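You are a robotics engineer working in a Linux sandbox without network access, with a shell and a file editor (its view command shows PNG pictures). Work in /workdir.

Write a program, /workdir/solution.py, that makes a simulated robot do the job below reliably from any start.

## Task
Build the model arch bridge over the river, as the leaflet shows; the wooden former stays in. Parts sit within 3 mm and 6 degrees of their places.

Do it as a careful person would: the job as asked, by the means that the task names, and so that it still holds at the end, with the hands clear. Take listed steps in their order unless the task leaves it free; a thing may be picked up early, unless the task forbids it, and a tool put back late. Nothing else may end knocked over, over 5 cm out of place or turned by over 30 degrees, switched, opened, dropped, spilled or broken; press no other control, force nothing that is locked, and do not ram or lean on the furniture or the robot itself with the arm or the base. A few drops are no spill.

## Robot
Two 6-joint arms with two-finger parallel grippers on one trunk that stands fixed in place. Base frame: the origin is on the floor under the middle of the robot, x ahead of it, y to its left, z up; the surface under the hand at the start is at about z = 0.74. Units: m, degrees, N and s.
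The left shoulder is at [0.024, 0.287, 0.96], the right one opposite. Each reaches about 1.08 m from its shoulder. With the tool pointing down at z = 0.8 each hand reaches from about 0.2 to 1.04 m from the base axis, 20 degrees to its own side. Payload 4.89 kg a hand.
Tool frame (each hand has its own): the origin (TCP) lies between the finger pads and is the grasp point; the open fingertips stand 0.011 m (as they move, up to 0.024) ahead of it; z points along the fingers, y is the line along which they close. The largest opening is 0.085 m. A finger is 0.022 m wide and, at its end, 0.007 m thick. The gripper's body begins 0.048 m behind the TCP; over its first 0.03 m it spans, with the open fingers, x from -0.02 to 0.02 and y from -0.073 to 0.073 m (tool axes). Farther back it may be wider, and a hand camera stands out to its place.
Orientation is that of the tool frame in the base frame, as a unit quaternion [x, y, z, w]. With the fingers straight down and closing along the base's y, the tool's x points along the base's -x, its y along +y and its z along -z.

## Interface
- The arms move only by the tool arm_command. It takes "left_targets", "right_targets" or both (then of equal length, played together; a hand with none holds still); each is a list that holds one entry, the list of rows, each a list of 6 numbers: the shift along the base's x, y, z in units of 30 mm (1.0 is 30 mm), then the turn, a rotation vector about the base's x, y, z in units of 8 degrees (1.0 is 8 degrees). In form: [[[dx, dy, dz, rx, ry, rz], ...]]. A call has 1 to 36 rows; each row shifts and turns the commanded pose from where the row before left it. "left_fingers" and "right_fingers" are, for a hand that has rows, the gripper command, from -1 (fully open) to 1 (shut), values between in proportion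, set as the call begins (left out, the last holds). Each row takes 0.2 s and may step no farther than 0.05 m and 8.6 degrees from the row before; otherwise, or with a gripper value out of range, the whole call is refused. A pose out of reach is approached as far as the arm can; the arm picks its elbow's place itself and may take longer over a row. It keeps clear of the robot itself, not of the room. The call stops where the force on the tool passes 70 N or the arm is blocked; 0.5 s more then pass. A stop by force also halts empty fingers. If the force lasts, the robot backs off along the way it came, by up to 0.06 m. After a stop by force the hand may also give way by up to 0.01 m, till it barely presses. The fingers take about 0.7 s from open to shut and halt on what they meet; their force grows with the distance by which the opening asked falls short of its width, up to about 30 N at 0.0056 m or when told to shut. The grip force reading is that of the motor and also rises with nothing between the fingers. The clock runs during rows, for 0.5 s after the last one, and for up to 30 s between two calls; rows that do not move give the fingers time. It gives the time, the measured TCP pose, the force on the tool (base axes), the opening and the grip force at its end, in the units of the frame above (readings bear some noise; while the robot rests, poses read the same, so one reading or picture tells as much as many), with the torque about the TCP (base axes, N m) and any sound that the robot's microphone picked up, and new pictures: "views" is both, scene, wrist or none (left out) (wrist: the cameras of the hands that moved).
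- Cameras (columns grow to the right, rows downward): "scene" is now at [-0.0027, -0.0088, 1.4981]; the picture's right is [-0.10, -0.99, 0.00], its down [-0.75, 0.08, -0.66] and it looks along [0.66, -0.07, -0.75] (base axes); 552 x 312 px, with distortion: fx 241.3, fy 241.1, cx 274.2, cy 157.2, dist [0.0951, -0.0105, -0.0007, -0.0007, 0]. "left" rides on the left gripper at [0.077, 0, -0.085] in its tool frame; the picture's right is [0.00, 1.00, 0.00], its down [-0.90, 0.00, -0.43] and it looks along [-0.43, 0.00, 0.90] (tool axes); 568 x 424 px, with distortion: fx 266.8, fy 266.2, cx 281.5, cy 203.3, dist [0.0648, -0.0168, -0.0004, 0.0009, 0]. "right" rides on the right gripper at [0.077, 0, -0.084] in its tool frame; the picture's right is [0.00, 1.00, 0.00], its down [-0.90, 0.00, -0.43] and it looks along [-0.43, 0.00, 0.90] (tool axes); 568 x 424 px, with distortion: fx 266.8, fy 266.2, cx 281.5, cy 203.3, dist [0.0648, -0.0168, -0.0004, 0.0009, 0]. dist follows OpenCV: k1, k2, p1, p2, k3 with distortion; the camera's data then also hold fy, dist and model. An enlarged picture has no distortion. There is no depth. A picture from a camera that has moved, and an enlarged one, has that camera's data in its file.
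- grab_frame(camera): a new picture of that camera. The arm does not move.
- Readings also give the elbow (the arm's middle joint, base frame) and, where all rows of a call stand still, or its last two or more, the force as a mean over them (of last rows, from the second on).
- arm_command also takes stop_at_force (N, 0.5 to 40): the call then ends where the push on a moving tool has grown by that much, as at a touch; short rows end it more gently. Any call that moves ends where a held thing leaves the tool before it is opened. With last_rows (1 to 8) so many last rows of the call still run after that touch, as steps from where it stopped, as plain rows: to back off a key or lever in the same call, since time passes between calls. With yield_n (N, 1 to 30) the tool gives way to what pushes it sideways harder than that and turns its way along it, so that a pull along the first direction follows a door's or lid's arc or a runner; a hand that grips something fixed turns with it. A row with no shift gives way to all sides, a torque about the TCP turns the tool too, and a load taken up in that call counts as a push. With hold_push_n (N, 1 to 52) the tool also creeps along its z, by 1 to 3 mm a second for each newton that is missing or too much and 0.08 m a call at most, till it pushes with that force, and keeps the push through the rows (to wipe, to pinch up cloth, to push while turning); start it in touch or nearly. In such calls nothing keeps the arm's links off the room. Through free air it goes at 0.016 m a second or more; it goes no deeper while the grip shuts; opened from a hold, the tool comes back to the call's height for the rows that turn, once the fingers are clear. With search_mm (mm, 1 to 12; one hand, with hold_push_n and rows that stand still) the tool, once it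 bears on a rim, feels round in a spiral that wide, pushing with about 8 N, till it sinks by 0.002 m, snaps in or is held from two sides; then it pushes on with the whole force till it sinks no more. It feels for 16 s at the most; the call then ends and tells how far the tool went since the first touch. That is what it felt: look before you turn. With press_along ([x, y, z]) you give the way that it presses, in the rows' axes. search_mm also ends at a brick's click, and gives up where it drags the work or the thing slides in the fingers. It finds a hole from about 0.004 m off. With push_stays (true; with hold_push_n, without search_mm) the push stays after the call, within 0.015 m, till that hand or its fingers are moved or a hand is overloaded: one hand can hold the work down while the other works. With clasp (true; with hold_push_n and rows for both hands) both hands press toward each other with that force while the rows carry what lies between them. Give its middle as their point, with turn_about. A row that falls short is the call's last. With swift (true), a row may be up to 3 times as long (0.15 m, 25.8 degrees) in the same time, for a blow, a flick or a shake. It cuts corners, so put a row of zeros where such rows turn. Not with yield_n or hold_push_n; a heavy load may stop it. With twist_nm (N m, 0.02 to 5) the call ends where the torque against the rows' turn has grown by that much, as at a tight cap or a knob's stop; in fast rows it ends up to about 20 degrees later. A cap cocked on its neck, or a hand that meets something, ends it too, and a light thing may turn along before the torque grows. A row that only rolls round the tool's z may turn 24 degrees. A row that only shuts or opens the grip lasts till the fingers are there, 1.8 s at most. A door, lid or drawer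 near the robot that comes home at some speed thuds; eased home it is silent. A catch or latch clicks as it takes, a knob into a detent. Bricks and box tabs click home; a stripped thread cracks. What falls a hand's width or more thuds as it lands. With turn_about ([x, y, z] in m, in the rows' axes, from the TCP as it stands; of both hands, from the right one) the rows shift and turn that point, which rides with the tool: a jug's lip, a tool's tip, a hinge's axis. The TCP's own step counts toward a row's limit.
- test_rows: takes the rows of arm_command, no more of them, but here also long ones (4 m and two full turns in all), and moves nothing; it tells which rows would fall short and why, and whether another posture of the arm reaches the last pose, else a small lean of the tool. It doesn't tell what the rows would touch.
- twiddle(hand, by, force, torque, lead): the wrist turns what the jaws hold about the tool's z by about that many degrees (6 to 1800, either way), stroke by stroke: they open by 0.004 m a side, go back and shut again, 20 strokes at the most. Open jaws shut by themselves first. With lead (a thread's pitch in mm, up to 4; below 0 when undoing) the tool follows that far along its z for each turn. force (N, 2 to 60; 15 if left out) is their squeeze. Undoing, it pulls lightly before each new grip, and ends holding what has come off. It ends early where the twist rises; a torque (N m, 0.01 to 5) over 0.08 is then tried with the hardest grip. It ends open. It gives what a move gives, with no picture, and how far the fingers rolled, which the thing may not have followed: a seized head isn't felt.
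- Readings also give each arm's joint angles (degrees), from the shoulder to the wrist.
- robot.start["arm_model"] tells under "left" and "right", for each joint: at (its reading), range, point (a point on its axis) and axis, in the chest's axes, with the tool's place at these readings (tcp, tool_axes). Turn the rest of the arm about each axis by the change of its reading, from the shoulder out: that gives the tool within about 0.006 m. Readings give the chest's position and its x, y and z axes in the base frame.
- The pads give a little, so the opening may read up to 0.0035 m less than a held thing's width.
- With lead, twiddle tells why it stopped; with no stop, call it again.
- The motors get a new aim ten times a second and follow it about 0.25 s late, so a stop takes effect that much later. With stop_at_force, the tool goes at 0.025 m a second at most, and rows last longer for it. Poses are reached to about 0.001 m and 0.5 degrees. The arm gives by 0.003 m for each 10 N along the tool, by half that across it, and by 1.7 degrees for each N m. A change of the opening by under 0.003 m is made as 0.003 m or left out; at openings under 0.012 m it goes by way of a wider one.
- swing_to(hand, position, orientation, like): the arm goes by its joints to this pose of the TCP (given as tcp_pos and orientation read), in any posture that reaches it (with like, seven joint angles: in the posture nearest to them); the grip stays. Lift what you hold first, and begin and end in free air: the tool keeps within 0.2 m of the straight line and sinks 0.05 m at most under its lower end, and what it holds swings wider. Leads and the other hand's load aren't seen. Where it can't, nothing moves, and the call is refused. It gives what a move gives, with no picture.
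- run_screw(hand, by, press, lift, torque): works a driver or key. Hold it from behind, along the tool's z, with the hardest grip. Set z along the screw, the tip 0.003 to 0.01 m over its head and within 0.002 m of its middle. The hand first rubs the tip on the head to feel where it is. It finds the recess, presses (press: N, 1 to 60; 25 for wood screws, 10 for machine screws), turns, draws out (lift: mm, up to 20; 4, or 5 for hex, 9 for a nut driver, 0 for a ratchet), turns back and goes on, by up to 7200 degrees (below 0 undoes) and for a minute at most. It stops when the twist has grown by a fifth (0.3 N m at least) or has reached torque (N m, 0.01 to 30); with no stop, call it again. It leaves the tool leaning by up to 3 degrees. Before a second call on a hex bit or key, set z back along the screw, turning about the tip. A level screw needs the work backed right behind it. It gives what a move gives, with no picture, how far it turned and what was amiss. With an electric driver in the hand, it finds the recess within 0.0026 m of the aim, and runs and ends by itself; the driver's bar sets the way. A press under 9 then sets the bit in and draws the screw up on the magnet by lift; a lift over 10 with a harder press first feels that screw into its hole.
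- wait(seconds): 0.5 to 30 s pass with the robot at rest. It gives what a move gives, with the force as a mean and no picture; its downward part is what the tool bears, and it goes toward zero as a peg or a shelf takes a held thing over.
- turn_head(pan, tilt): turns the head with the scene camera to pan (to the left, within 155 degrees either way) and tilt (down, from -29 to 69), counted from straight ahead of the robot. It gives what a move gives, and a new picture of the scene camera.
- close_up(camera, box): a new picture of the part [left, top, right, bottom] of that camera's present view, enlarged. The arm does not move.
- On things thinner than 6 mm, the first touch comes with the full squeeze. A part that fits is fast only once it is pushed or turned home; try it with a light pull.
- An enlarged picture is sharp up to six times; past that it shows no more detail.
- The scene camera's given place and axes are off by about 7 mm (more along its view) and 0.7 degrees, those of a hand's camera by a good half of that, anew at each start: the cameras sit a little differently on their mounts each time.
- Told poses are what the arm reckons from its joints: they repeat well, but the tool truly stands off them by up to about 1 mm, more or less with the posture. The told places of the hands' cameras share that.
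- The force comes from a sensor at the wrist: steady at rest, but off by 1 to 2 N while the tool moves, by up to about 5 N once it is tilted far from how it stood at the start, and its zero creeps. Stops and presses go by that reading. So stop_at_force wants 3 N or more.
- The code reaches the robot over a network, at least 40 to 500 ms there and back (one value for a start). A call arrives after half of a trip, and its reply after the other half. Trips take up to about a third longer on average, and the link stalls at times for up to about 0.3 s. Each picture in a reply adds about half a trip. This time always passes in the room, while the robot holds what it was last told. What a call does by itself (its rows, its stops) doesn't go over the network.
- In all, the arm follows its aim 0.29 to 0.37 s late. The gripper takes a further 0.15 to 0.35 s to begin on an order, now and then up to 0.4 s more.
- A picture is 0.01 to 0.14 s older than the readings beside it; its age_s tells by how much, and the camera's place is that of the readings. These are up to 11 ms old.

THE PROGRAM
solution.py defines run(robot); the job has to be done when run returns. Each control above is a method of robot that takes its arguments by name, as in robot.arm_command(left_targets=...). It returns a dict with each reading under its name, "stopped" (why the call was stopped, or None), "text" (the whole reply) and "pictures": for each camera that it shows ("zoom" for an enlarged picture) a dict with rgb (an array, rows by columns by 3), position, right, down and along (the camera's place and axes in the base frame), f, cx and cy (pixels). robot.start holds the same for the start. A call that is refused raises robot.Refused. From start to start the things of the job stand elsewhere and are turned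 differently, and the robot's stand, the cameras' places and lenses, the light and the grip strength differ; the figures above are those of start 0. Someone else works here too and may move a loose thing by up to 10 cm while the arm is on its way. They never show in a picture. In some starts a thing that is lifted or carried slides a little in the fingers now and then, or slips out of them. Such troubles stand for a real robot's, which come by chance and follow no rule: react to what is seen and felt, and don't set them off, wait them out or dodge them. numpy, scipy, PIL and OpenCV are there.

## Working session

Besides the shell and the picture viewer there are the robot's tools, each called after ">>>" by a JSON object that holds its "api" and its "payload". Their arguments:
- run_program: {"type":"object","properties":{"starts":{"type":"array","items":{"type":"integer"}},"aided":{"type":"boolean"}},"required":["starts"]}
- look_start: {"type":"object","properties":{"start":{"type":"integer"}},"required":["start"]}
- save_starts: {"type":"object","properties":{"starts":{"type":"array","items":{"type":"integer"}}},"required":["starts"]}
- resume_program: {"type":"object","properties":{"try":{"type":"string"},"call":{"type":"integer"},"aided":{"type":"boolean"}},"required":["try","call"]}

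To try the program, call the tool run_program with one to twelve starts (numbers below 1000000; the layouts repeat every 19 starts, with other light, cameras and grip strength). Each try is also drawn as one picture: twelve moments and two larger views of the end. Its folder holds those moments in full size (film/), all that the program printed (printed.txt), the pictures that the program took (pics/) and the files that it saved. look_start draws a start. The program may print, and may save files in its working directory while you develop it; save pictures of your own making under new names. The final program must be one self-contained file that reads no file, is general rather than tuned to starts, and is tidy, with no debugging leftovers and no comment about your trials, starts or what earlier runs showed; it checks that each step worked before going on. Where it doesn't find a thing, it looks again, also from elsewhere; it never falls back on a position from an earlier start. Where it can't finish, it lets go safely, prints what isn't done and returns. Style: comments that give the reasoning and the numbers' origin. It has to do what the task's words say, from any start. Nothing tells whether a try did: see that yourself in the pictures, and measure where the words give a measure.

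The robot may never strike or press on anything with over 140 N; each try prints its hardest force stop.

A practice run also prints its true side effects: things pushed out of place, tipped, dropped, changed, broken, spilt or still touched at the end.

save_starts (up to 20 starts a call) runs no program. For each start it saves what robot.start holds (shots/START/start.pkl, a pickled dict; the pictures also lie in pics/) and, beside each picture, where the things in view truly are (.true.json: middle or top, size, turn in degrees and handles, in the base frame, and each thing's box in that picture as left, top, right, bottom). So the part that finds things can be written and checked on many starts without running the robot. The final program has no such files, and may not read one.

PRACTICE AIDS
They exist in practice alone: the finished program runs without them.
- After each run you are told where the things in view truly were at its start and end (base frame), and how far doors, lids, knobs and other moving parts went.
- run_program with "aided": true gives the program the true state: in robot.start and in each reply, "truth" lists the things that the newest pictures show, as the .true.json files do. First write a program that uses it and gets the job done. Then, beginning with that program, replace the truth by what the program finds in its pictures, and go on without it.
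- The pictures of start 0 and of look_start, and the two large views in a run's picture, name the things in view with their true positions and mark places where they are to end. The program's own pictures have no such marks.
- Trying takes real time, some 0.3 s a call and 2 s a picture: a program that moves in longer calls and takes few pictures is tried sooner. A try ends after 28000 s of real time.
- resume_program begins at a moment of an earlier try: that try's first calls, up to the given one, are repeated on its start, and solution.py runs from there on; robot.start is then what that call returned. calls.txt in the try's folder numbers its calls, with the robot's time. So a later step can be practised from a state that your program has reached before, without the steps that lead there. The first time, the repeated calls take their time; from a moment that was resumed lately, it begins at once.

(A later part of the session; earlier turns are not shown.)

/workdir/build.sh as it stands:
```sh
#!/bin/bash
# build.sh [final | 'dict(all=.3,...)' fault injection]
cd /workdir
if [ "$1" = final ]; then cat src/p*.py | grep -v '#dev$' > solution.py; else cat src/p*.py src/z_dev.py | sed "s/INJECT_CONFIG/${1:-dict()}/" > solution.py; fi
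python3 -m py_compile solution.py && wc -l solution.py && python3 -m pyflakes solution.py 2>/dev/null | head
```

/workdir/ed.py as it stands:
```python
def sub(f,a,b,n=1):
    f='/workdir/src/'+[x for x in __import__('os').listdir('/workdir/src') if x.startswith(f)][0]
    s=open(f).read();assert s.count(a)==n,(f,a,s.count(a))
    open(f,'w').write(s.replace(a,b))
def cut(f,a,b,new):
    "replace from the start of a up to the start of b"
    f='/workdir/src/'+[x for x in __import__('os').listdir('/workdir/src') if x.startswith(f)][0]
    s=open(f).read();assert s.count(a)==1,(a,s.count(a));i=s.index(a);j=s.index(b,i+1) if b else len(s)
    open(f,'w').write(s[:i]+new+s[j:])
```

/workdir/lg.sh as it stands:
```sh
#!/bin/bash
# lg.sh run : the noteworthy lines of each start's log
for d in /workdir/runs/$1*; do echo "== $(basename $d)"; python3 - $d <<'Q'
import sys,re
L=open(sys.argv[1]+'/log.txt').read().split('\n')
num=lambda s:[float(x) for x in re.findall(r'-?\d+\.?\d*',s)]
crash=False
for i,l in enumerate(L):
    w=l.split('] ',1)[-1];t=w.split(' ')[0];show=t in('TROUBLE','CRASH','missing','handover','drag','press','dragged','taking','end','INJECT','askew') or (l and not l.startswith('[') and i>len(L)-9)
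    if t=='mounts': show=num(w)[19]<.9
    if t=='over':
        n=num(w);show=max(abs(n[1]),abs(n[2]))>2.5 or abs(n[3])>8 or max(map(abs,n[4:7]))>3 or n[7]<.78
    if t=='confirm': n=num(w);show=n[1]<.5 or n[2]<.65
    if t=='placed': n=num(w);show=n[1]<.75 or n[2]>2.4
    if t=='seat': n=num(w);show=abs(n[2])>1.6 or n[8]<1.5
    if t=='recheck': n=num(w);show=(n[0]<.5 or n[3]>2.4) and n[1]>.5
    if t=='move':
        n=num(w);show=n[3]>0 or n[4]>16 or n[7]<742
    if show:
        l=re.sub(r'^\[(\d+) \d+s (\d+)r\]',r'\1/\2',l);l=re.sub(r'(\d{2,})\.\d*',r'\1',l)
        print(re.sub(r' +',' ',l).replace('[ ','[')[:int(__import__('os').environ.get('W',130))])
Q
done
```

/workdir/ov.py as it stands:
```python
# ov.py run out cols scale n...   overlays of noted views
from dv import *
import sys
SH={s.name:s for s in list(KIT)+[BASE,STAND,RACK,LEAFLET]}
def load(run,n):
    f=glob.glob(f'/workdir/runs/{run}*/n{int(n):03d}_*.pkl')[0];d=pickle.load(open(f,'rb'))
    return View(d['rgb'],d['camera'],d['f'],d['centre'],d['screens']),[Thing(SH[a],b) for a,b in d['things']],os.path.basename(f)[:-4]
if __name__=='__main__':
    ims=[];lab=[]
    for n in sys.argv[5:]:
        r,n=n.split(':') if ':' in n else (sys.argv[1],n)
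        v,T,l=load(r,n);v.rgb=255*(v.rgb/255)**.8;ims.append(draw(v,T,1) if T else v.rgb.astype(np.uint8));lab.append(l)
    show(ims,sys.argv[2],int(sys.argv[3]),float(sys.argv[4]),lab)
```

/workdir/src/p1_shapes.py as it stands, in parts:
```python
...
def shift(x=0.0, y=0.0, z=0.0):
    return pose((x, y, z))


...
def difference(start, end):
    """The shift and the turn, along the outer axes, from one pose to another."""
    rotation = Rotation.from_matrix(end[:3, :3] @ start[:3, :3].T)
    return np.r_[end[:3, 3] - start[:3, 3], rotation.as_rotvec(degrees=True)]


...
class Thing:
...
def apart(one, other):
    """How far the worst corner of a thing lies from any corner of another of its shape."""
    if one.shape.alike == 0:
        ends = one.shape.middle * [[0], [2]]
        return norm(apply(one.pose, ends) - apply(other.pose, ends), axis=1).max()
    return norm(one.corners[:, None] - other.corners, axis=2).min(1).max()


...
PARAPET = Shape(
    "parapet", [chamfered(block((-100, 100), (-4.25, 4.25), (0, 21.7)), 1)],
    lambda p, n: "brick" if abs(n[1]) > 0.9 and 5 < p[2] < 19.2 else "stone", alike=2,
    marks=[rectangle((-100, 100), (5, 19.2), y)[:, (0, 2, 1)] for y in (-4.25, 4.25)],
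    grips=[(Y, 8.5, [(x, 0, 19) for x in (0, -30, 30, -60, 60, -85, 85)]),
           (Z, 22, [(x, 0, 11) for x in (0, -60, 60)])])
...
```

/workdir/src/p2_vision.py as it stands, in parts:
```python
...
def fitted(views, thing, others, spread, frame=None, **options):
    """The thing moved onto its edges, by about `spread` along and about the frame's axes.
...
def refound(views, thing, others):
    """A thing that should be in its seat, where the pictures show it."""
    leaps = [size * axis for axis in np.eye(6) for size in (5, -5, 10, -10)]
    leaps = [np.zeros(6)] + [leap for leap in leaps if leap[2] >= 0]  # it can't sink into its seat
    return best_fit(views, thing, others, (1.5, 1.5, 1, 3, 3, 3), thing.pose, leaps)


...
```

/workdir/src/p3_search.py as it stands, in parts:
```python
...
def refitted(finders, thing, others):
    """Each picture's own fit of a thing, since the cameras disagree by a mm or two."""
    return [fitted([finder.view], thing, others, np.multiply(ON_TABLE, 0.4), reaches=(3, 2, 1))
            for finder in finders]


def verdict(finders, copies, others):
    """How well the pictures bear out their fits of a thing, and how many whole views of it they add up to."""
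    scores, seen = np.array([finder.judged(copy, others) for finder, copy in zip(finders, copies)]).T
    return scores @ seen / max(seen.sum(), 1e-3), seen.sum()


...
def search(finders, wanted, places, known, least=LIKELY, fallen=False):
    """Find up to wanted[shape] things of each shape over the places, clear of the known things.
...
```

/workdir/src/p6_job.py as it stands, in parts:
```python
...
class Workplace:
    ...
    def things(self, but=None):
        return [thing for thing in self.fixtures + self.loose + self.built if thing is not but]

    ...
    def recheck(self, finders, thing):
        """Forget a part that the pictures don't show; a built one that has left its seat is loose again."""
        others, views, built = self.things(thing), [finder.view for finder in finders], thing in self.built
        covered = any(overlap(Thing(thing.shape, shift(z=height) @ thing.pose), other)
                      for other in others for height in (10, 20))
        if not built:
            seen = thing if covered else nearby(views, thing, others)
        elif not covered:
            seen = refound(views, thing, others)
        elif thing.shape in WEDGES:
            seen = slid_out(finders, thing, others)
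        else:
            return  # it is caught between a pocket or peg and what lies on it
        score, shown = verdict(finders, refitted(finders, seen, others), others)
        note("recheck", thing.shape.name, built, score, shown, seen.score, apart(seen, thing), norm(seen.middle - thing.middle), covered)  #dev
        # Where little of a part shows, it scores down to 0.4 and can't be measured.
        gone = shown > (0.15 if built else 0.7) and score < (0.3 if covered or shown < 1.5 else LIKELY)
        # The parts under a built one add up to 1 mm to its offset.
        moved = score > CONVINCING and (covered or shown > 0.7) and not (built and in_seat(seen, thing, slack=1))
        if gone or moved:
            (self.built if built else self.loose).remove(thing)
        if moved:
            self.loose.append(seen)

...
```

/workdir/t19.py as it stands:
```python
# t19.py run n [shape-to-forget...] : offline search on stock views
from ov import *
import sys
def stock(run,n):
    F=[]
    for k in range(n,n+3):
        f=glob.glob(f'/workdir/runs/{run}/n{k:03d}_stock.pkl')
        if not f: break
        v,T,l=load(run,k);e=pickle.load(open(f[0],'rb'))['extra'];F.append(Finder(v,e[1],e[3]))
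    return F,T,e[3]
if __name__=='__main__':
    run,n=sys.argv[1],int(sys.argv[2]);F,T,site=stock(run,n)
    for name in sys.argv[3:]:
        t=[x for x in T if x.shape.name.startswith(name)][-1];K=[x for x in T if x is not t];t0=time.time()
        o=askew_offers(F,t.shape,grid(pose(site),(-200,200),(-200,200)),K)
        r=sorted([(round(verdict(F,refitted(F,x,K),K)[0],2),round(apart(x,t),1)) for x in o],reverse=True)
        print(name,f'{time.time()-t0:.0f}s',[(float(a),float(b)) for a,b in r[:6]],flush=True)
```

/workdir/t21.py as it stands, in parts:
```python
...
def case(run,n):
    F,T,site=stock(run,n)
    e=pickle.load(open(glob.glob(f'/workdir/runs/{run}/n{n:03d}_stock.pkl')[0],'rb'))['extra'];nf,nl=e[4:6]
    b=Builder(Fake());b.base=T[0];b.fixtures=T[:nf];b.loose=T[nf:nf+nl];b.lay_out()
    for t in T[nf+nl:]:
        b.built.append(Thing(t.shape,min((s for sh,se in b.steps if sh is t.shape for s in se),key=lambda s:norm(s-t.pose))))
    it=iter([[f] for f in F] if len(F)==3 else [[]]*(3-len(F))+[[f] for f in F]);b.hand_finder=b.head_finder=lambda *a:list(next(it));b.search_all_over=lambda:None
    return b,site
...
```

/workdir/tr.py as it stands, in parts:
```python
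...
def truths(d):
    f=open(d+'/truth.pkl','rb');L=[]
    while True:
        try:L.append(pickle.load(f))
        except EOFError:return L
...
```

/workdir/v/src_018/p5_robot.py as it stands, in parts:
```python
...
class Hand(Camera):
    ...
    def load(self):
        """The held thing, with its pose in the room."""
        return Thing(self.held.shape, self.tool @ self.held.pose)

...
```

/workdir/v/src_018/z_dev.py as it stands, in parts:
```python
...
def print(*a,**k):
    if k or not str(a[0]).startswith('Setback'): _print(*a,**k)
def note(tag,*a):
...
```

```bash
cd /workdir && python3 - <<'Q' > v/cases.txt
import glob,re
for d in sorted(glob.glob('runs/01[5-8]*')):
    ns=[int(x) for x in re.findall(r'stock #(\d+)',open(d+'/log.txt').read())];lim={'018_start24':75,'018_start35':60,'018_start36':135,'018_start34':60}.get(d[5:],999)
    for n in ns:
        if n-1 not in ns and n<=lim: print(f'{d[5:]}:{n}')
Q
wc -l v/cases.txt; (python3 t21.py $(awk 'NR%2' v/cases.txt) > v/a.txt 2>&1 & python3 t21.py $(awk 'NR%2==0' v/cases.txt) > v/b.txt 2>&1; wait); sort v/a.txt v/b.txt | sed 's/unbuilt: missing: $//; s/  */ /g; s/_start/_/' | cut -c1-150
```

```text
65 v/cases.txt
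015_12:102 7s new: 
015_12:46 16s new: arch segm 0.84 [658. 47. 749.] r0; 
015_12:89 4s new: 
015_14:114 6s new: 
015_14:31 17s new: arch segm 0.72 [747. 45. 749.] r0; 
015_14:96 33s new: tree 0.70 [ 548. -118. 755.] r1; parapet 0.70 [876. -80. 846.] r0; unbuilt: parape missing: 
015_18:94 5s new: 
015_2:92 3s new: 
016_23:106 5s new: 
016_23:16 47s new: abutment 0.88 [ 720. -196. 765.] r0; spandrel 0.80 [ 813. -223. 763.] r0; 
016_23:32 24s new: former 0.91 [682. -4. 770.] r0; 
016_23:57 16s new: arch segm 0.86 [806. -3. 813.] r0; 
016_23:82 26s new: parapet 0.84 [805. 44. 853.] r0; 
016_25:127 27s new: arch segm 0.85 [770. 43. 813.] r0; keystone 0.92 [890. 96. 749.] r3; unbuilt: arch s arch s keysto missing: arch s 
016_25:26 23s new: former 0.81 [877. 230. 756.] r2; 
016_25:39 21s new: former 0.89 [513. 326. 789.] r1; 
016_25:64 15s new: arch segm 0.82 [769. 96. 812.] r0; 
016_25:74 17s new: keystone 0.79 [681. 117. 749.] r0; 
016_25:98 50s new: deck 0.90 [667. 102. 792.] r0; arch segm 0.93 [770. 43. 813.] r0; keystone 0.90 [891. 94. 749.] r3; unbuilt: arch s arch s keysto m
016_26:117 6s new: 
016_26:26 20s new: abutment 0.80 [740. 147. 765.] r0; 
016_26:36 19s new: former 0.93 [806. -30. 780.] r0; 
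016_26:40 4s new: 
016_26:49 12s new: arch segm 0.87 [548. -20. 749.] r3; 
016_26:54 14s new: arch segm 0.88 [697. 10. 749.] r0; 
016_26:78 14s new: keystone 0.92 [806. -30. 819.] r0; 
016_27:131 3s new: 
016_27:16 11s new: tree 0.77 [619. -11. 754.] r1; 
016_27:21 18s new: abutment 0.76 [564. 230. 762.] r3; 
016_27:31 19s new: abutment 0.78 [492. 275. 762.] r3; 
016_27:39 3s new: 
016_27:53 15s new: keystone 0.87 [671. 181. 749.] r0; arch segm 0.91 [675. 239. 749.] r3; 
016_27:82 15s new: keystone 0.85 [671. 181. 749.] r0; 
017_28:19 3s new: 
017_28:28 18s new: abutment 0.77 [754. 190. 766.] r0; 
017_28:38 19s new: former 0.92 [756. 20. 780.] r0; 
017_28:43 14s new: arch segm 0.86 [608. -97. 749.] r0; 
017_28:63 14s new: arch segm 0.82 [807. -21. 764.] r3; 
017_29:116 2s new: 
017_29:26 18s new: former 0.86 [855. 199. 756.] r2; 
017_29:54 11s new: arch segm 0.85 [587. -66. 749.] r0; arch segm 0.90 [708. -28. 797.] r1; unbuilt: arch s missing: 
017_29:63 2s new: 
017_29:92 20s new: deck 0.91 [707. 20. 834.] r0; 
017_30:110 26s new: spandrel 0.84 [422. -27. 763.] r0; 
017_30:149 3s new: 
017_30:19 2s new: 
017_30:43 14s new: unbuilt: missing: abutme 
017_30:48 2s new: 
017_30:57 16s new: former 0.90 [869. -21. 783.] r3; 
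017_30:62 15s new: former 0.90 [869. -21. 782.] r3; 
017_30:70 21s new: former 0.85 [439. 227. 788.] r1; 
017_30:80 12s new: arch segm 0.84 [586. 54. 749.] r0; 
017_32:108 4s new: 
017_32:41 13s new: arch segm 0.92 [ 709. -211. 750.] r3; 
017_32:60 14s new: keystone 0.93 [863. 136. 754.] r1; 
017_32:84 26s new: deck 0.88 [807. -80. 835.] r0; 
018_24:16 18s new: abutment 0.90 [ 532. -191. 766.] r0; 
018_24:66 23s new: spandrel 0.82 [ 810. -202. 763.] r0; 
018_36:103 4s new: 
018_36:131 23s new: parapet 0.81 [699. 334. 744.] r1; 
018_36:21 19s new: abutment 0.90 [621. 301. 765.] r0; 
018_36:71 45s new: deck 0.88 [834. 127. 753.] r0; spandrel 0.85 [704. 51. 815.] r0; arch segm 0.89 [699. 147. 813.] r0; arch segm 0.78 [699. 93. 813.]
018_36:80 4s new: arch segm 0.81 [699. 147. 812.] r0; arch segm 0.89 [699. 93. 813.] r0; unbuilt: arch s arch s missing: 
018_36:87 2s new: arch segm 0.88 [700. 92. 812.] r0; unbuilt: arch s missing: 
018_36:95 2s new: 
```

```bash
cd /workdir && cat > t25.py <<'Q'
from t21 import *
import re
b,site=case('015_start14',96);F=stock('015_start14',96)[0]
for t in b.built:
    if t.shape is PARAPET:
        O=b.things(t);r=refound([f.view for f in F],t,O);r0=fitted([f.view for f in F],t,O,(1.5,1.5,1,3,3,3),t.pose);print(r.score,apart(r,t),difference(t.pose,r.pose),verdict(F,refitted(F,r,O),O),'|',r0.score,apart(r0,t))
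for d in sorted(glob.glob('runs/01[5-8]*')):
    o=[]
    for f in sorted(glob.glob(d+'/n*_over.pkl')+glob.glob(d+'/n*_placed.pkl')):
        n=int(os.path.basename(f)[1:4]);e=pickle.load(open(f,'rb'))
        if e['things'][0][0]!='parapet': continue
        v,T,l=load(d[5:],n);v2=load(d[5:],n+1)[0];t=T[0]
        if 'placed' in f: T=load(d[5:],n-2)[1]
        R=[fitted([v,v2],Thing(PARAPET,shift(z=dz)@t.pose),T[1:],(2,1,2,1,3,1),t.pose) for dz in (0,3,-3)]
        o.append(f"{l[5]}{e['extra'][1 if 'over' in f else 0]:.2f}>"+' '.join(f'{r.score:.2f}/{apart(r,t):.1f}' for r in R))
    if o: print(d[5:],' | '.join(o[:4]))
Q
python3 t25.py
```

```text
0.7897265337781249 2.568366555468806 [ 1.72  1.2  -0.25  0.02 -1.5  -0.3 ] (np.float64(0.7321943610857027), np.float64(2.4487878787878787)) | 0.7944732297063903 2.802889044338413
0.8268384895436013 8.060025310576641 [  2.84   1.34  -0.74   0.51 -25.27   0.05] (np.float64(0.25621345564014475), np.float64(2.2745454545454544)) | 0.768976897689769 1.5999035473050478
015_start12 o0.91>0.93/0.1 0.93/0.2 0.93/0.1 | p0.97>0.92/0.3 0.92/0.3 0.92/0.3 | o0.83>0.82/3.0 0.87/2.8 0.80/3.0 | o0.84>0.88/0.1 0.73/4.1 0.88/0.1
015_start14 o0.89>0.93/0.3 0.93/0.3 0.93/0.3 | p0.87>0.92/0.6 0.92/0.6 0.92/0.6 | o0.93>0.93/0.9 0.94/0.3 0.93/1.4 | o0.94>0.92/0.3 0.92/0.3 0.92/0.3
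015_start18 o0.94>0.95/0.4 0.95/0.3 0.95/0.4 | p0.90>0.89/0.2 0.89/0.3 0.89/0.2 | o0.87>0.87/0.4 0.87/0.4 0.87/0.4 | p0.91>0.85/0.1 0.85/0.1 0.84/0.1
015_start2 o0.89>0.91/0.4 0.90/0.3 0.90/0.4 | p0.99>0.86/0.2 0.86/0.2 0.86/0.2 | o0.87>0.91/0.2 0.91/0.2 0.91/0.1 | p0.88>0.89/2.1 0.89/2.2 0.88/2.0
016_start23 o0.86>0.92/0.4 0.92/0.4 0.92/0.4 | p0.87>0.89/0.4 0.89/0.4 0.89/0.3 | o0.85>0.88/0.5 0.88/0.6 0.88/0.5 | p0.96>0.88/0.2 0.88/0.2 0.87/0.2
016_start25 o0.90>0.92/0.3 0.92/0.2 0.92/0.3 | p0.83>0.91/0.4 0.91/0.4 0.91/0.4 | o0.94>0.95/0.4 0.93/0.2 0.79/3.8 | p0.98>0.85/0.1 0.85/0.1 0.85/0.1
016_start26 o0.89>0.93/0.4 0.93/0.5 0.93/0.3 | p0.95>0.92/0.5 0.92/0.5 0.92/0.4 | o0.86>0.90/0.1 0.88/0.2 0.90/0.1 | p0.85>0.92/0.2 0.92/0.2 0.92/0.2
016_start27 o0.94>0.90/0.2 0.89/0.2 0.90/0.2 | p0.99>0.91/0.3 0.91/0.2 0.91/0.3 | o0.87>0.89/0.6 0.75/5.1 0.89/0.6 | p0.93>0.88/0.4 0.88/0.4 0.88/0.3
017_start29 o0.91>0.91/0.2 0.91/0.2 0.90/0.2 | p0.99>0.91/0.2 0.91/0.2 0.91/0.1 | o0.89>0.90/0.5 0.90/0.5 0.90/0.4 | p0.90>0.91/0.3 0.90/0.3 0.91/0.2
017_start30 o0.90>0.92/0.3 0.92/0.3 0.92/0.3 | p0.93>0.94/0.3 0.94/0.3 0.94/0.3 | o0.93>0.91/0.3 0.90/0.3 0.91/0.2 | p0.99>0.89/0.1 0.89/0.1 0.89/0.1
017_start32 o0.91>0.93/0.3 0.93/0.3 0.93/0.3 | p0.95>0.95/0.3 0.95/0.3 0.96/0.3 | o0.92>0.94/0.2 0.74/4.0 0.94/0.2 | p0.85>0.93/0.3 0.93/0.3 0.93/0.3
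018_start34 o0.87>0.94/0.7 0.94/0.7 0.93/0.7 | p0.97>0.89/0.6 0.88/0.6 0.89/0.6 | o0.92>0.92/0.9 0.92/0.9 0.92/0.9 | p0.96>0.83/0.2 0.83/0.2 0.82/0.2
```

```bash
cd /workdir && python3 - <<'Q'
from ed import *
sub('p6','''        score, shown = verdict(finders, refitted(finders, seen, others), others)
        note("recheck"''','''        (score, shown), unmoved = (verdict(finders, refitted(finders, each, others), others) for each in (seen, thing))
        if unmoved[0] > score + 0.1:  # the edges alone have led the fit astray
            seen, (score, shown) = thing, unmoved
        note("recheck"''')
Q
./build.sh 'dict(deck=.5,parapet=1,tree=.5,at=(.1,.9),seed=2)'; python3 t21.py 015_start14:96 018_start36:80 017_start29:54
```

```text
2185 solution.py
015_start14:96 16s new: tree 0.70 [ 548. -118.  755.] r1; unbuilt: missing: 
018_start36:80 4s new: arch segm 0.81 [699. 147. 812.] r0; arch segm 0.89 [699.  93. 813.] r0; unbuilt: arch s arch s missing: 
017_start29:54 13s new: arch segm 0.85 [587. -66. 749.] r0; arch segm 0.90 [708. -28. 797.] r1; unbuilt: arch s missing: 
```

>>> {"api": "run_program", "payload": {"starts": [24,35,36,34], "aided": true}}

```text
start 24: the program ran to its end; ended at 4693 s after 1544 calls; force stops 0; side effects: none; picture: runs/019_start24/film.png
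truly, at the start (base frame, m): brick abutment middle [0.719, 0.262, 0.765], turned 16.0 degrees; curved brick spandrel middle [0.819, 0.219, 0.763], turned 87.0 degrees; brick abutment middle [0.616, -0.204, 0.765], turned -155.0 degrees; curved brick spandrel middle [0.806, -0.203, 0.763], turned 70.0 degrees; wooden arch former middle [0.889, 0.212, 0.77], turned -86.0 degrees; brick arch segment middle [0.958, 0.235, 0.749], turned -26.0 degrees; brick arch segment middle [0.689, -0.113, 0.749], turned 152.0 degrees; brick arch segment middle [0.575, 0.203, 0.749], turned 87.0 degrees; brick arch segment middle [0.734, -0.032, 0.749], turned -10.0 degrees; keystone middle [0.663, 0.097, 0.749], turned 93.0 degrees; road deck middle [0.937, 0.026, 0.746], turned -94.0 degrees; parapet wall middle [0.904, 0.307, 0.751], turned 6.0 degrees; parapet wall middle [0.98, -0.252, 0.751], turned 17.0 degrees; model poplar tree middle [0.735, 0.094, 0.791], turned 157.0 degrees; model poplar tree middle [0.615, 0.038, 0.791], turned 67.0 degrees; plastered partition middle [0.711, -0.383, 0.79], turned -90.0 degrees
truly, at the end (base frame, m): 
Not done: 1 x parapet.
Not done: 1 x tree.

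start 35: the program ran to its end; ended at 1159 s after 437 calls; force stops 0; side effects: none; picture: runs/019_start35/film.png
truly, at the start (base frame, m): brick abutment middle [0.469, 0.076, 0.765], turned 25.0 degrees; curved brick spandrel middle [0.585, 0.107, 0.763], turned 149.0 degrees; brick abutment middle [0.522, -0.244, 0.765], turned 172.0 degrees; curved brick spandrel middle [0.71, -0.239, 0.763], turned 91.0 degrees; wooden arch former middle [0.758, 0.171, 0.77], turned -56.0 degrees; brick arch segment middle [0.511, -0.115, 0.749], turned 134.0 degrees; brick arch segment middle [0.591, -0.291, 0.749], turned -15.0 degrees; brick arch segment middle [0.59, 0.001, 0.749], turned 8.0 degrees; brick arch segment middle [0.903, -0.271, 0.749], turned 52.0 degrees; keystone middle [0.592, -0.101, 0.749], turned 160.0 degrees; road deck middle [0.841, -0.02, 0.746], turned -86.0 degrees; parapet wall middle [0.705, 0.264, 0.751], turned -12.0 degrees; parapet wall middle [0.73, -0.324, 0.751], turned 0.0 degrees; model poplar tree middle [0.726, -0.362, 0.791], turned -38.0 degrees; model poplar tree middle [0.614, -0.191, 0.791], turned -147.0 degrees; plastered partition middle [0.611, -0.433, 0.79], turned -90.0 degrees
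truly, at the end (base frame, m): brick abutment middle [0.706, 0.05, 0.773], turned 90.0 degrees; curved brick spandrel middle [0.706, -0.098, 0.815], turned -90.0 degrees; brick abutment middle [0.706, -0.11, 0.773], turned -90.0 degrees; curved brick spandrel middle [0.706, 0.038, 0.815], turned 90.0 degrees; wooden arch former middle [0.706, -0.03, 0.78], turned 90.0 degrees; brick arch segment middle [0.706, -0.057, 0.813], turned 90.0 degrees; brick arch segment middle [0.707, 0.018, 0.797], turned 90.0 degrees; brick arch segment middle [0.706, -0.079, 0.797], turned -90.0 degrees; brick arch segment middle [0.706, -0.003, 0.813], turned 90.0 degrees; keystone middle [0.706, -0.03, 0.819], turned 90.0 degrees; road deck middle [0.849, -0.05, 0.746], turned 81.0 degrees; parapet wall middle [0.705, 0.264, 0.751], turned -12.0 degrees; parapet wall middle [0.73, -0.324, 0.751], turned 0.0 degrees; model poplar tree middle [0.726, -0.362, 0.791], turned -38.0 degrees; model poplar tree middle [0.614, -0.191, 0.791], turned -147.0 degrees; bridge leaflet middle [1.0, 0.004, 0.873], turned -91.0 degrees
Not done: 1 x deck.
Not done: 2 x parapet.
Not done: 2 x tree.

start 36: the program ran to its end; ended at 1422 s after 448 calls; force stops 0; side effects: none; picture: runs/019_start36/film.png
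truly, at the start (base frame, m): brick abutment middle [0.617, 0.293, 0.765], turned 90.0 degrees; curved brick spandrel middle [0.685, 0.332, 0.763], turned 84.0 degrees; brick abutment middle [0.62, -0.114, 0.765], turned -110.0 degrees; curved brick spandrel middle [0.698, -0.08, 0.763], turned 92.0 degrees; wooden arch former middle [0.824, 0.329, 0.77], turned 157.0 degrees; brick arch segment middle [0.585, 0.184, 0.749], turned -152.0 degrees; brick arch segment middle [0.469, -0.106, 0.749], turned -170.0 degrees; brick arch segment middle [0.496, 0.269, 0.749], turned -28.0 degrees; brick arch segment middle [0.615, 0.012, 0.749], turned 3.0 degrees; keystone middle [0.624, 0.116, 0.749], turned -172.0 degrees; road deck middle [0.835, 0.109, 0.746], turned -89.0 degrees; parapet wall middle [0.695, 0.416, 0.751], turned 4.0 degrees; parapet wall middle [0.763, -0.214, 0.751], turned 1.0 degrees; model poplar tree middle [0.841, -0.045, 0.791], turned 71.0 degrees; model poplar tree middle [0.829, -0.144, 0.791], turned 41.0 degrees; plastered partition middle [0.611, -0.283, 0.79], turned -90.0 degrees
truly, at the end (base frame, m): brick abutment middle [0.706, 0.2, 0.773], turned 90.0 degrees; curved brick spandrel middle [0.706, 0.189, 0.815], turned 90.0 degrees; brick abutment middle [0.706, 0.04, 0.773], turned -90.0 degrees; curved brick spandrel middle [0.706, 0.052, 0.815], turned -90.0 degrees; wooden arch former middle [0.706, 0.12, 0.78], turned -90.0 degrees; brick arch segment middle [0.706, 0.093, 0.813], turned -90.0 degrees; brick arch segment middle [0.707, 0.072, 0.797], turned 90.0 degrees; brick arch segment middle [0.706, 0.147, 0.813], turned 90.0 degrees; brick arch segment middle [0.706, 0.168, 0.797], turned -90.0 degrees; keystone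 middle [0.706, 0.12, 0.819], turned -90.0 degrees; road deck middle [0.706, 0.12, 0.834], turned -90.0 degrees; parapet wall middle [0.686, 0.12, 0.846], turned 90.0 degrees; parapet wall middle [0.726, 0.12, 0.846], turned -90.0 degrees; model poplar tree middle [0.759, 0.028, 0.795], turned -123.0 degrees; model poplar tree middle [0.76, 0.212, 0.795], turned -84.0 degrees; door panel middle [0.611, -0.373, 0.775], turned -90.0 degrees

start 34: the program ran to its end; ended at 1226 s after 419 calls; force stops 0; side effects: none; picture: runs/019_start34/film.png
truly, at the start (base frame, m): brick abutment middle [0.634, 0.303, 0.765], turned 178.0 degrees; curved brick spandrel middle [0.85, 0.257, 0.763], turned 64.0 degrees; brick abutment middle [0.725, -0.27, 0.765], turned -136.0 degrees; curved brick spandrel middle [0.54, -0.305, 0.763], turned 52.0 degrees; wooden arch former middle [0.779, 0.229, 0.77], turned -90.0 degrees; brick arch segment middle [0.634, 0.235, 0.749], turned -41.0 degrees; brick arch segment middle [0.655, -0.154, 0.749], turned 64.0 degrees; brick arch segment middle [0.719, 0.238, 0.749], turned 158.0 degrees; brick arch segment middle [0.609, 0.142, 0.749], turned 92.0 degrees; keystone middle [0.53, 0.058, 0.749], turned 79.0 degrees; road deck middle [0.842, -0.066, 0.746], turned -89.0 degrees; parapet wall middle [0.512, 0.211, 0.751], turned 69.0 degrees; parapet wall middle [0.554, -0.132, 0.751], turned -99.0 degrees; model poplar tree middle [0.8, -0.313, 0.791], turned 173.0 degrees; model poplar tree middle [0.727, -0.17, 0.791], turned 53.0 degrees; brick gable middle [0.68, -0.383, 0.79], turned -90.0 degrees
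truly, at the end (base frame, m): brick abutment middle [0.706, -0.06, 0.773], turned -90.0 degrees; curved brick spandrel middle [0.706, -0.049, 0.815], turned -90.0 degrees; brick abutment middle [0.706, 0.1, 0.773], turned 90.0 degrees; curved brick spandrel middle [0.706, 0.088, 0.815], turned 90.0 degrees; wooden arch former middle [0.706, 0.02, 0.78], turned 90.0 degrees; brick arch segment middle [0.706, -0.007, 0.813], turned -90.0 degrees; brick arch segment middle [0.706, 0.068, 0.797], turned 90.0 degrees; brick arch segment middle [0.707, -0.029, 0.797], turned -90.0 degrees; brick arch segment middle [0.706, 0.046, 0.813], turned -90.0 degrees; keystone middle [0.705, 0.019, 0.819], turned -90.0 degrees; road deck middle [0.705, 0.02, 0.834], turned 90.0 degrees; parapet wall middle [0.685, 0.02, 0.846], turned -90.0 degrees; parapet wall middle [0.725, 0.02, 0.846], turned 90.0 degrees; model poplar tree middle [0.76, -0.072, 0.795], turned 110.0 degrees; door panel middle [0.611, -0.473, 0.775], turned -90.0 degrees; plastered partition middle [0.611, -0.383, 0.79], turned -90.0 degrees
```

```bash
cd /workdir; sed -i "s/if t=='recheck': n=num(w);show=.*/if t=='recheck': n=num(w);show=(n[0]<.5 or n[3]>3.4) and n[1]>.5/" lg.sh; ./lg.sh 019 > v/lg.txt; wc -l v/lg.txt; sed -n '/start24/,/start34/p' v/lg.txt | cut -c1-112 | sed -n 7,50p; sed -n '/start35/,/start36/p' v/lg.txt | cut -c1-112 | head -34
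```

```text
236 v/lg.txt
274/638 seat [-0.1 -0.24 -2.9 0.21 0.03 -0.1 ] [0.3 0.2 0.6]
296/702 confirm #83 0.71 0.64 [-0.33 -0.77 -0.66]
296/702 TROUBLE the parapet isn't where it was thought to be
312/744 missing #87 parapet 0.74 [706 43 885]; [1]
312/747 move parapet left [706 43 885] 1 19 to [605 253 769] [-0.24 0.12 -0.96] [-0.66 -0.05 -0.75] 36 36
314/760 confirm #88 0.08 0.17 [-1.25 -1.43 0.22]
314/760 TROUBLE the parapet isn't where it was thought to be
328/799 missing #92 parapet 0.79 [565 240 751]; [2]
343/865 handover parapet left [565 239 751] [565 287 901] [1.9 0. 8.73] [39 0. 62 ]
346/878 TROUBLE the parapet isn't where it was thought to be
363/924 missing #102 parapet 0.74 [565 240 751]; [2]
363/941 handover parapet left [564 240 751] [565 287 901] [1.9 -0. 8.73] [39 0. 62 ]
365/958 TROUBLE the parapet isn't where it was thought to be
382/1004 missing #107 parapet 0.81 [701 32 891]; [3]
382/1009 move parapet left [700 32 891] 3 21 to [545 -166 768] [-0.3 0.04 -0.95] [0.61 0.03 -0.79] 36 36
384/1024 confirm #108 0.10 0.24 [0.04 6.39 0.14]
384/1024 TROUBLE the parapet isn't where it was thought to be
398/1062 missing #112 parapet 0.65 [553 233 751]; [0]
408/1110 over #114 [2.1 0.68 3.97 -0.13 -4.22 0.14] 0.71
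408/1110 TROUBLE the parapet has slid too far in the fingers to be seated
408/1110 move parapet right [785 22 864] 0 3.27 to [605 260 740 ] False [0.07 0. -1. ] 8.00 22
412/1127 over #116 [9.98 -0.29 3.15 0. -1.82 0.08] 0.80
448/1204 placed #127 0.87 7.12 [2.48 -3.54 1.24] [3.61 -0.56 -0.94]
448/1204 TROUBLE the tree doesn't look right in its seat
463/1224 recheck tree True 0.59 2.05 0.61 7.54 5.38 False
463/1415 move tree left [735 94 791 ] 0 23 to [656 107 752] [0.45 -0.67 -0.59] [0.54 0.18 -0.83] 43 43
478/1469 move tree left [605 108 754] 1 14 to [565 100 740 ] [0.8 0.16 -0.58] [-0.55 -0. -0.83] 43 43
485/1485 INJECT tree [595 106 800 ] 11 32
487/1487 TROUBLE the tree is no longer in the fingers
504/1512 missing #140 tree 0.73 [597 105 755]; [1]
504/1525 move tree left [597 105 754] 1 18 to [565 80 740 ] [0.81 -0.08 -0.58] [-0.39 -0.39 -0.83] 43 43
519/1560 confirm #144 0.01 0.22 [-0.06 -4.26 0.14]
519/1560 TROUBLE the tree isn't where it was thought to be
535/1587 missing #148 tree 0.71 [546 8. 755]; [1]
535/1601 move tree left [546 8.41 754] 1 20 to [585 0.33 740 ] [0.27 0.77 -0.58] [0.55 -0. -0.83] 43 43
537/1613 confirm #149 0.48 0.96 [-0.05 -0.94 0.03]
549/1732 move tree right [585 -0.3 791] 0 24 to [538 51 752] [-0.57 0.57 -0.59] [-0.18 0.54 -0.83] 43 43
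561/1779 seat [0.73 -1.04 0.53 0.14 0.09 0.1 ] [-0.3 0.2 1.2]
565/1794 move tree right [545 -0.72 754] 1 17 to [585 0.33 740 ] [-0.05 0.81 -0.58] [0.48 0.28 -0.83] 43 43
580/1947 move tree right [586 -0.16 791] 0 22 to [617 -0.53 752] [-0. -0.81 -0.59] [0.42 -0.38 -0.83] 43 43
595/1989 confirm #164 0.25 0.43 [-3.84 3.06 -4.11]
595/1989 TROUBLE the tree isn't where it was thought to be
613/2023 missing #168 tree 0.71 [593 45 755]; [1]
613/2040 move tree right [593 44 754] 1 21 to [585 0.33 740 ] [0.42 -0.39 -0.82] [-0. 0.81 -0.59] 43 43
== 019_start35
92/207 seat [0.23 0.27 2.93 -0.35 0.3 -0.06] [-0.6 0.2 0.3]
217/423 INJECT deck [732 -26 870] 27 36
219/426 TROUBLE the deck is no longer in the fingers
233/468 missing #71 deck 0.86 [813 -29 746]; [0]
233/468 recheck spandrel True 0.88 3.00 0.87 5.73 1.98 False
233/468 recheck keystone True 0.96 2.75 0.96 7.91 7.74 False
233/469 recheck arch segment True 0.86 1.22 0.88 5.38 5.25 True
233/471 move spandrel left [706 37 815] 0 3.64 to [506 30 740 ] [-0. 0. -1.] [-0. 0. -1.] 57 57
262/532 move spandrel right [703 -98 814] 0 4.24 to [445 -149 740 ] [0. 0. -1.] [0. -0. -1.] 57 57
272/558 seat [0.61 -0.47 -0.16 -0.12 -0.06 -0.05] [0. 0.6 0.9]
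290/614 move keystone left [697 -29 819] 0 13 to [506 210 740 ] [0.01 -0.14 -0.99] [0.07 0.12 -0.99] 60 60
428/922 drag deck left [811 -31 776] [0. 0. -1.] [37 -25 0. ]
434/947 press [-0.9 1.1 3.8] [0.04 -0.23 -0.15 0.34 0.11 0. ]
435/952 dragged [-1.2 2.1 3.7] [36 -25 -0.15 0.34 0.11 0. ]
437/954 confirm #125 0.43 0.46 [4.82 1.67 -0.49]
437/954 TROUBLE the deck isn't where it was thought to be
437/962 TROUBLE no free way for the left hand
437/970 TROUBLE no free way for the left hand
437/978 TROUBLE no free way for the left hand
437/986 TROUBLE no free way for the left hand
437/995 TROUBLE no free way for the left hand
437/1009 TROUBLE no free way for the left hand
437/1018 TROUBLE no free way for the left hand
437/1027 TROUBLE no free way for the left hand
437/1035 TROUBLE no free way for the left hand
437/1044 TROUBLE no free way for the left hand
437/1052 TROUBLE no free way for the left hand
437/1052 end 10
== 019_start36
```

```bash
cd /workdir && awk -F'[][ ]' '($2>=283 && $2<=296) || ($2>=430 && $2<=463)' runs/019_start24/log.txt | grep -v -e overhead -e placedhead -e 'recheck [^t]' | sed 's/  */ /g' | cut -c1-150;  python3 ov.py 019_start24 v/o.png 4 .7 82 83 114 115 125 126 127 128 2>&1 | tail -3; python3 tr.py 019
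```

```text
[294 844s 666r] stock #80 grey [116.93 107.38 103.57] site [817.62 20.04 740.41] 4 4
[294 844s 666r] stock #81 grey [80.56 73.1 70.48] site [817.62 20.04 740.41] 4 4
[294 844s 666r] stock #82 grey [101.52 89.76 83.98] site [817.62 20.04 740.41] 4 4
[294 844s 666r] recheck tree False 0.82 2.31 0.96 1.31 1.31 False
[294 844s 666r] recheck tree False 0.80 3.00 0.99 0.07 0.07 False
[294 844s 690r] move parapet left [564.99 240.3 751.26] 0 4.59 to [825.62 20.03 835.71] [-0. 0. -1.] [ 0. -0. -1.] 22.50 22.50
[296 873s 702r] confirm #83 0.71 0.64 [-0.33 -0.77 -0.66]
[296 873s 702r] TROUBLE the parapet isn't where it was thought to be
[433 1357s 1176r] guides [ 0.16 -0.42 -0.04 0.17 -0.44 0.32 -0.21] 0.93
[433 1357s 1177r] placed #122 0.79 1.25 [-0.12 0.22 -1.08] [-0.03 -0.03 0.2 ]
[433 1357s 1179r] move tree right [614.77 38.23 791.4 ] 0 0.03 to [859.51 -72.01 744.41] [ 0. 0. -1.] [-0. 0. -1.] 43.80 43.80
[435 1366s 1183r] confirm #124 0.74 0.99 [ 0.02 -0.59 -1.62]
[438 1374s 1187r] shut 29.70 29.80 [ 0.4 -1.5 1.6] [ 0.11 0.2 -0.16 0.01 0.34 -0.13]
[441 1380s 1193r] guides [ 0.24 -0.11 0.71 0.05 -0.29 -0.38 -0.31] 0.81
[441 1380s 1193r] over #125 [0.68 0.19 0.06 0.18 0.67 0.32] 0.92
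[443 1388s 1199r] seat [ 0.11 -0.35 -0.78 0.18 0.13 0.16] [-0.4 -0.2 4. ]
[448 1393s 1203r] guides [ 0.3 -0.12 0.53 0.14 -0.3 -0.38 0.12] 0.83
[448 1393s 1204r] placed #127 0.87 7.12 [ 2.48 -3.54 1.24] [ 3.61 -0.56 -0.94]
[448 1393s 1204r] TROUBLE the tree doesn't look right in its seat
[463 1427s 1223r] stock #129 grey [80.56 73.1 70.48] site [859.51 -72.01 740.41] 4 1
[463 1427s 1223r] stock #130 grey [116.93 107.38 103.57] site [859.51 -72.01 740.41] 4 1
[463 1427s 1223r] stock #131 grey [101.52 89.76 83.98] site [859.51 -72.01 740.41] 4 1
[463 1427s 1223r] recheck tree False 0.80 2.95 0.99 0.16 0.16 False
[463 1427s 1224r] recheck tree True 0.59 2.05 0.61 7.54 5.38 False
[463 1427s 1415r] move tree left [735.37 94.77 791.4 ] 0 23.91 to [656.79 107.03 752.63] [ 0.45 -0.67 -0.59] [ 0.54 0.18 -0.83] 43.80 43.80
019_start24 ab0.5 ab0.5 sp0.5 sp0.5 fo0.5 se0.5 se1.4 se0.5 se0.4 ke0.5 de1.4 wa6.1/180 wa1.6 tr99.0 tr0.7
019_start34 ab0.5 ab0.5 sp0.5 sp0.8 fo0.5 se0.5 se1.4 se0.5 se0.4 ke1.0 de0.7 wa0.7 wa0.7 tr0.7/1 tr0.5/1
019_start35 ab0.5 ab0.5 sp0.5 sp0.5 fo0.5 se1.4 se0.4 se0.8 se0.4 ke0.5 de99.0 wa99.0 wa99.0 tr99.0 tr99.0
019_start36 ab0.5 ab0.5 sp1.3 sp0.5 fo0.5 se0.5 se1.6 se0.8 se0.4 ke0.5 de0.5 wa0.5 wa0.5 tr0.5 tr0.7
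```

View /workdir/v/o.png

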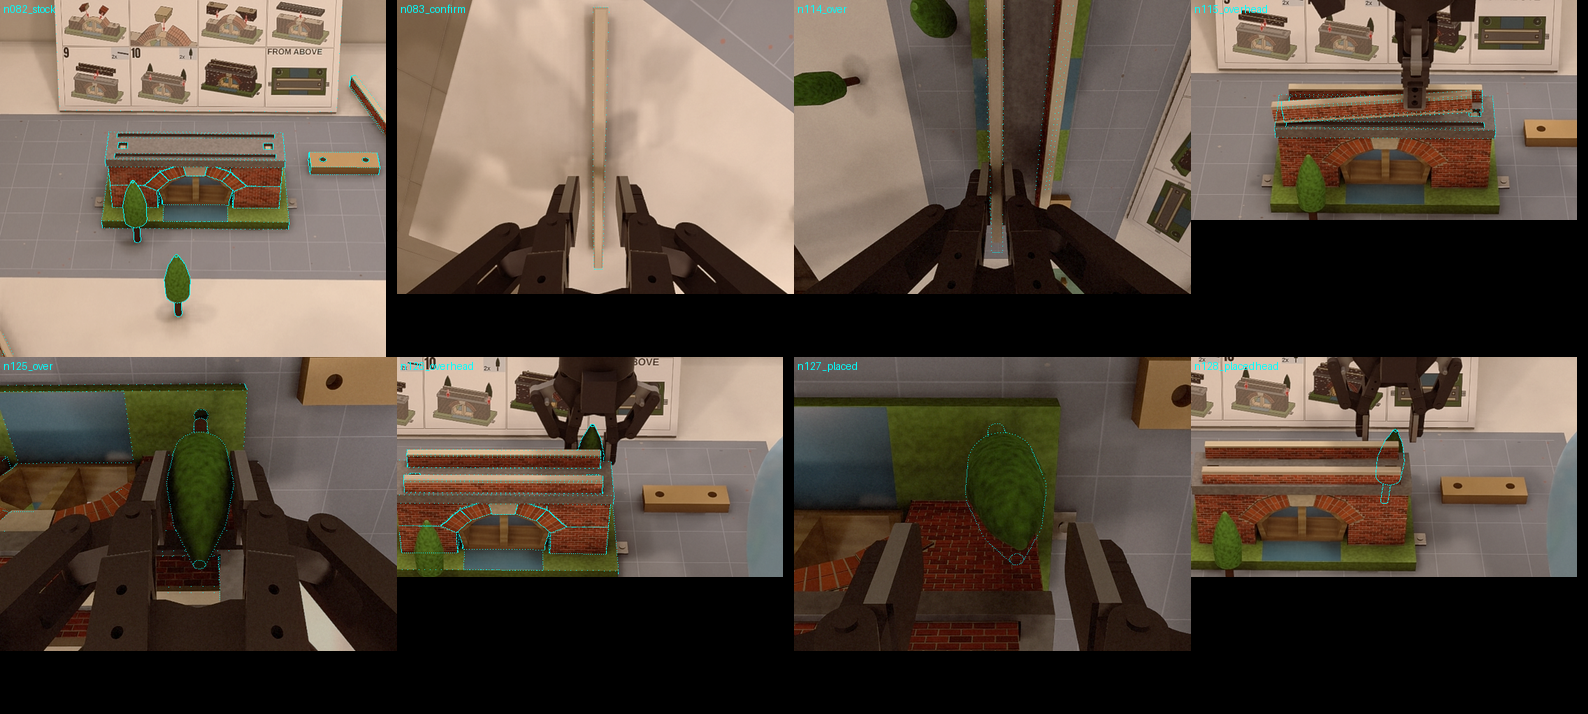

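```bash
cd /workdir && python3 - <<'Q'
from tr import *
last=None
for c,k,t in truths('runs/019_start24'):
    if 436<c<452:
        o=[(np.round(np.array(x['centre'])*1000),x['tilt']) for x in t if 'tree' in x['name'] and x['centre'][1]<0]
        print(c,o,end='; ')
Q
echo; sed -n 438,448p runs/019_start24/calls.txt | cut -c1-250; P=1 python3 t21.py 019_start24:129
```

```text
437 []; 438 []; 439 [(array([859., -72., 817.]), 0)]; 440 [(array([859., -72., 816.]), 0)]; 441 [(array([859., -72., 816.]), 0)]; 442 [(array([859., -72., 809.]), 0)]; 443 [(array([860., -72., 795.]), 1)]; 444 [(array([860., -72., 795.]), 1)]; 445 [(array([862., -76., 795.]), 6)]; 446 [(array([862., -76., 795.]), 6)]; 447 [(array([862., -76., 795.]), 6)]; 448 [(array([862., -76., 795.]), 6)]; 449 [(array([862., -76., 795.]), 6)]; 450 [(array([862., -76., 795.]), 6)]; 451 [(array([862., -76., 795.]), 6)]; 
438 1373.6 s arm_command
439 1379.6 s arm_command
440 1379.7 s close_up
441 1380.0 s close_up
442 1382.1 s arm_command
443 1387.7 s arm_command
444 1388.7 s arm_command
445 1391.1 s arm_command
446 1392.7 s arm_command
447 1392.8 s close_up
448 1393.1 s close_up
019_start24:129 4s new: unbuilt: missing: carry tree 1 24 [657. 107. 753.] 145s
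```

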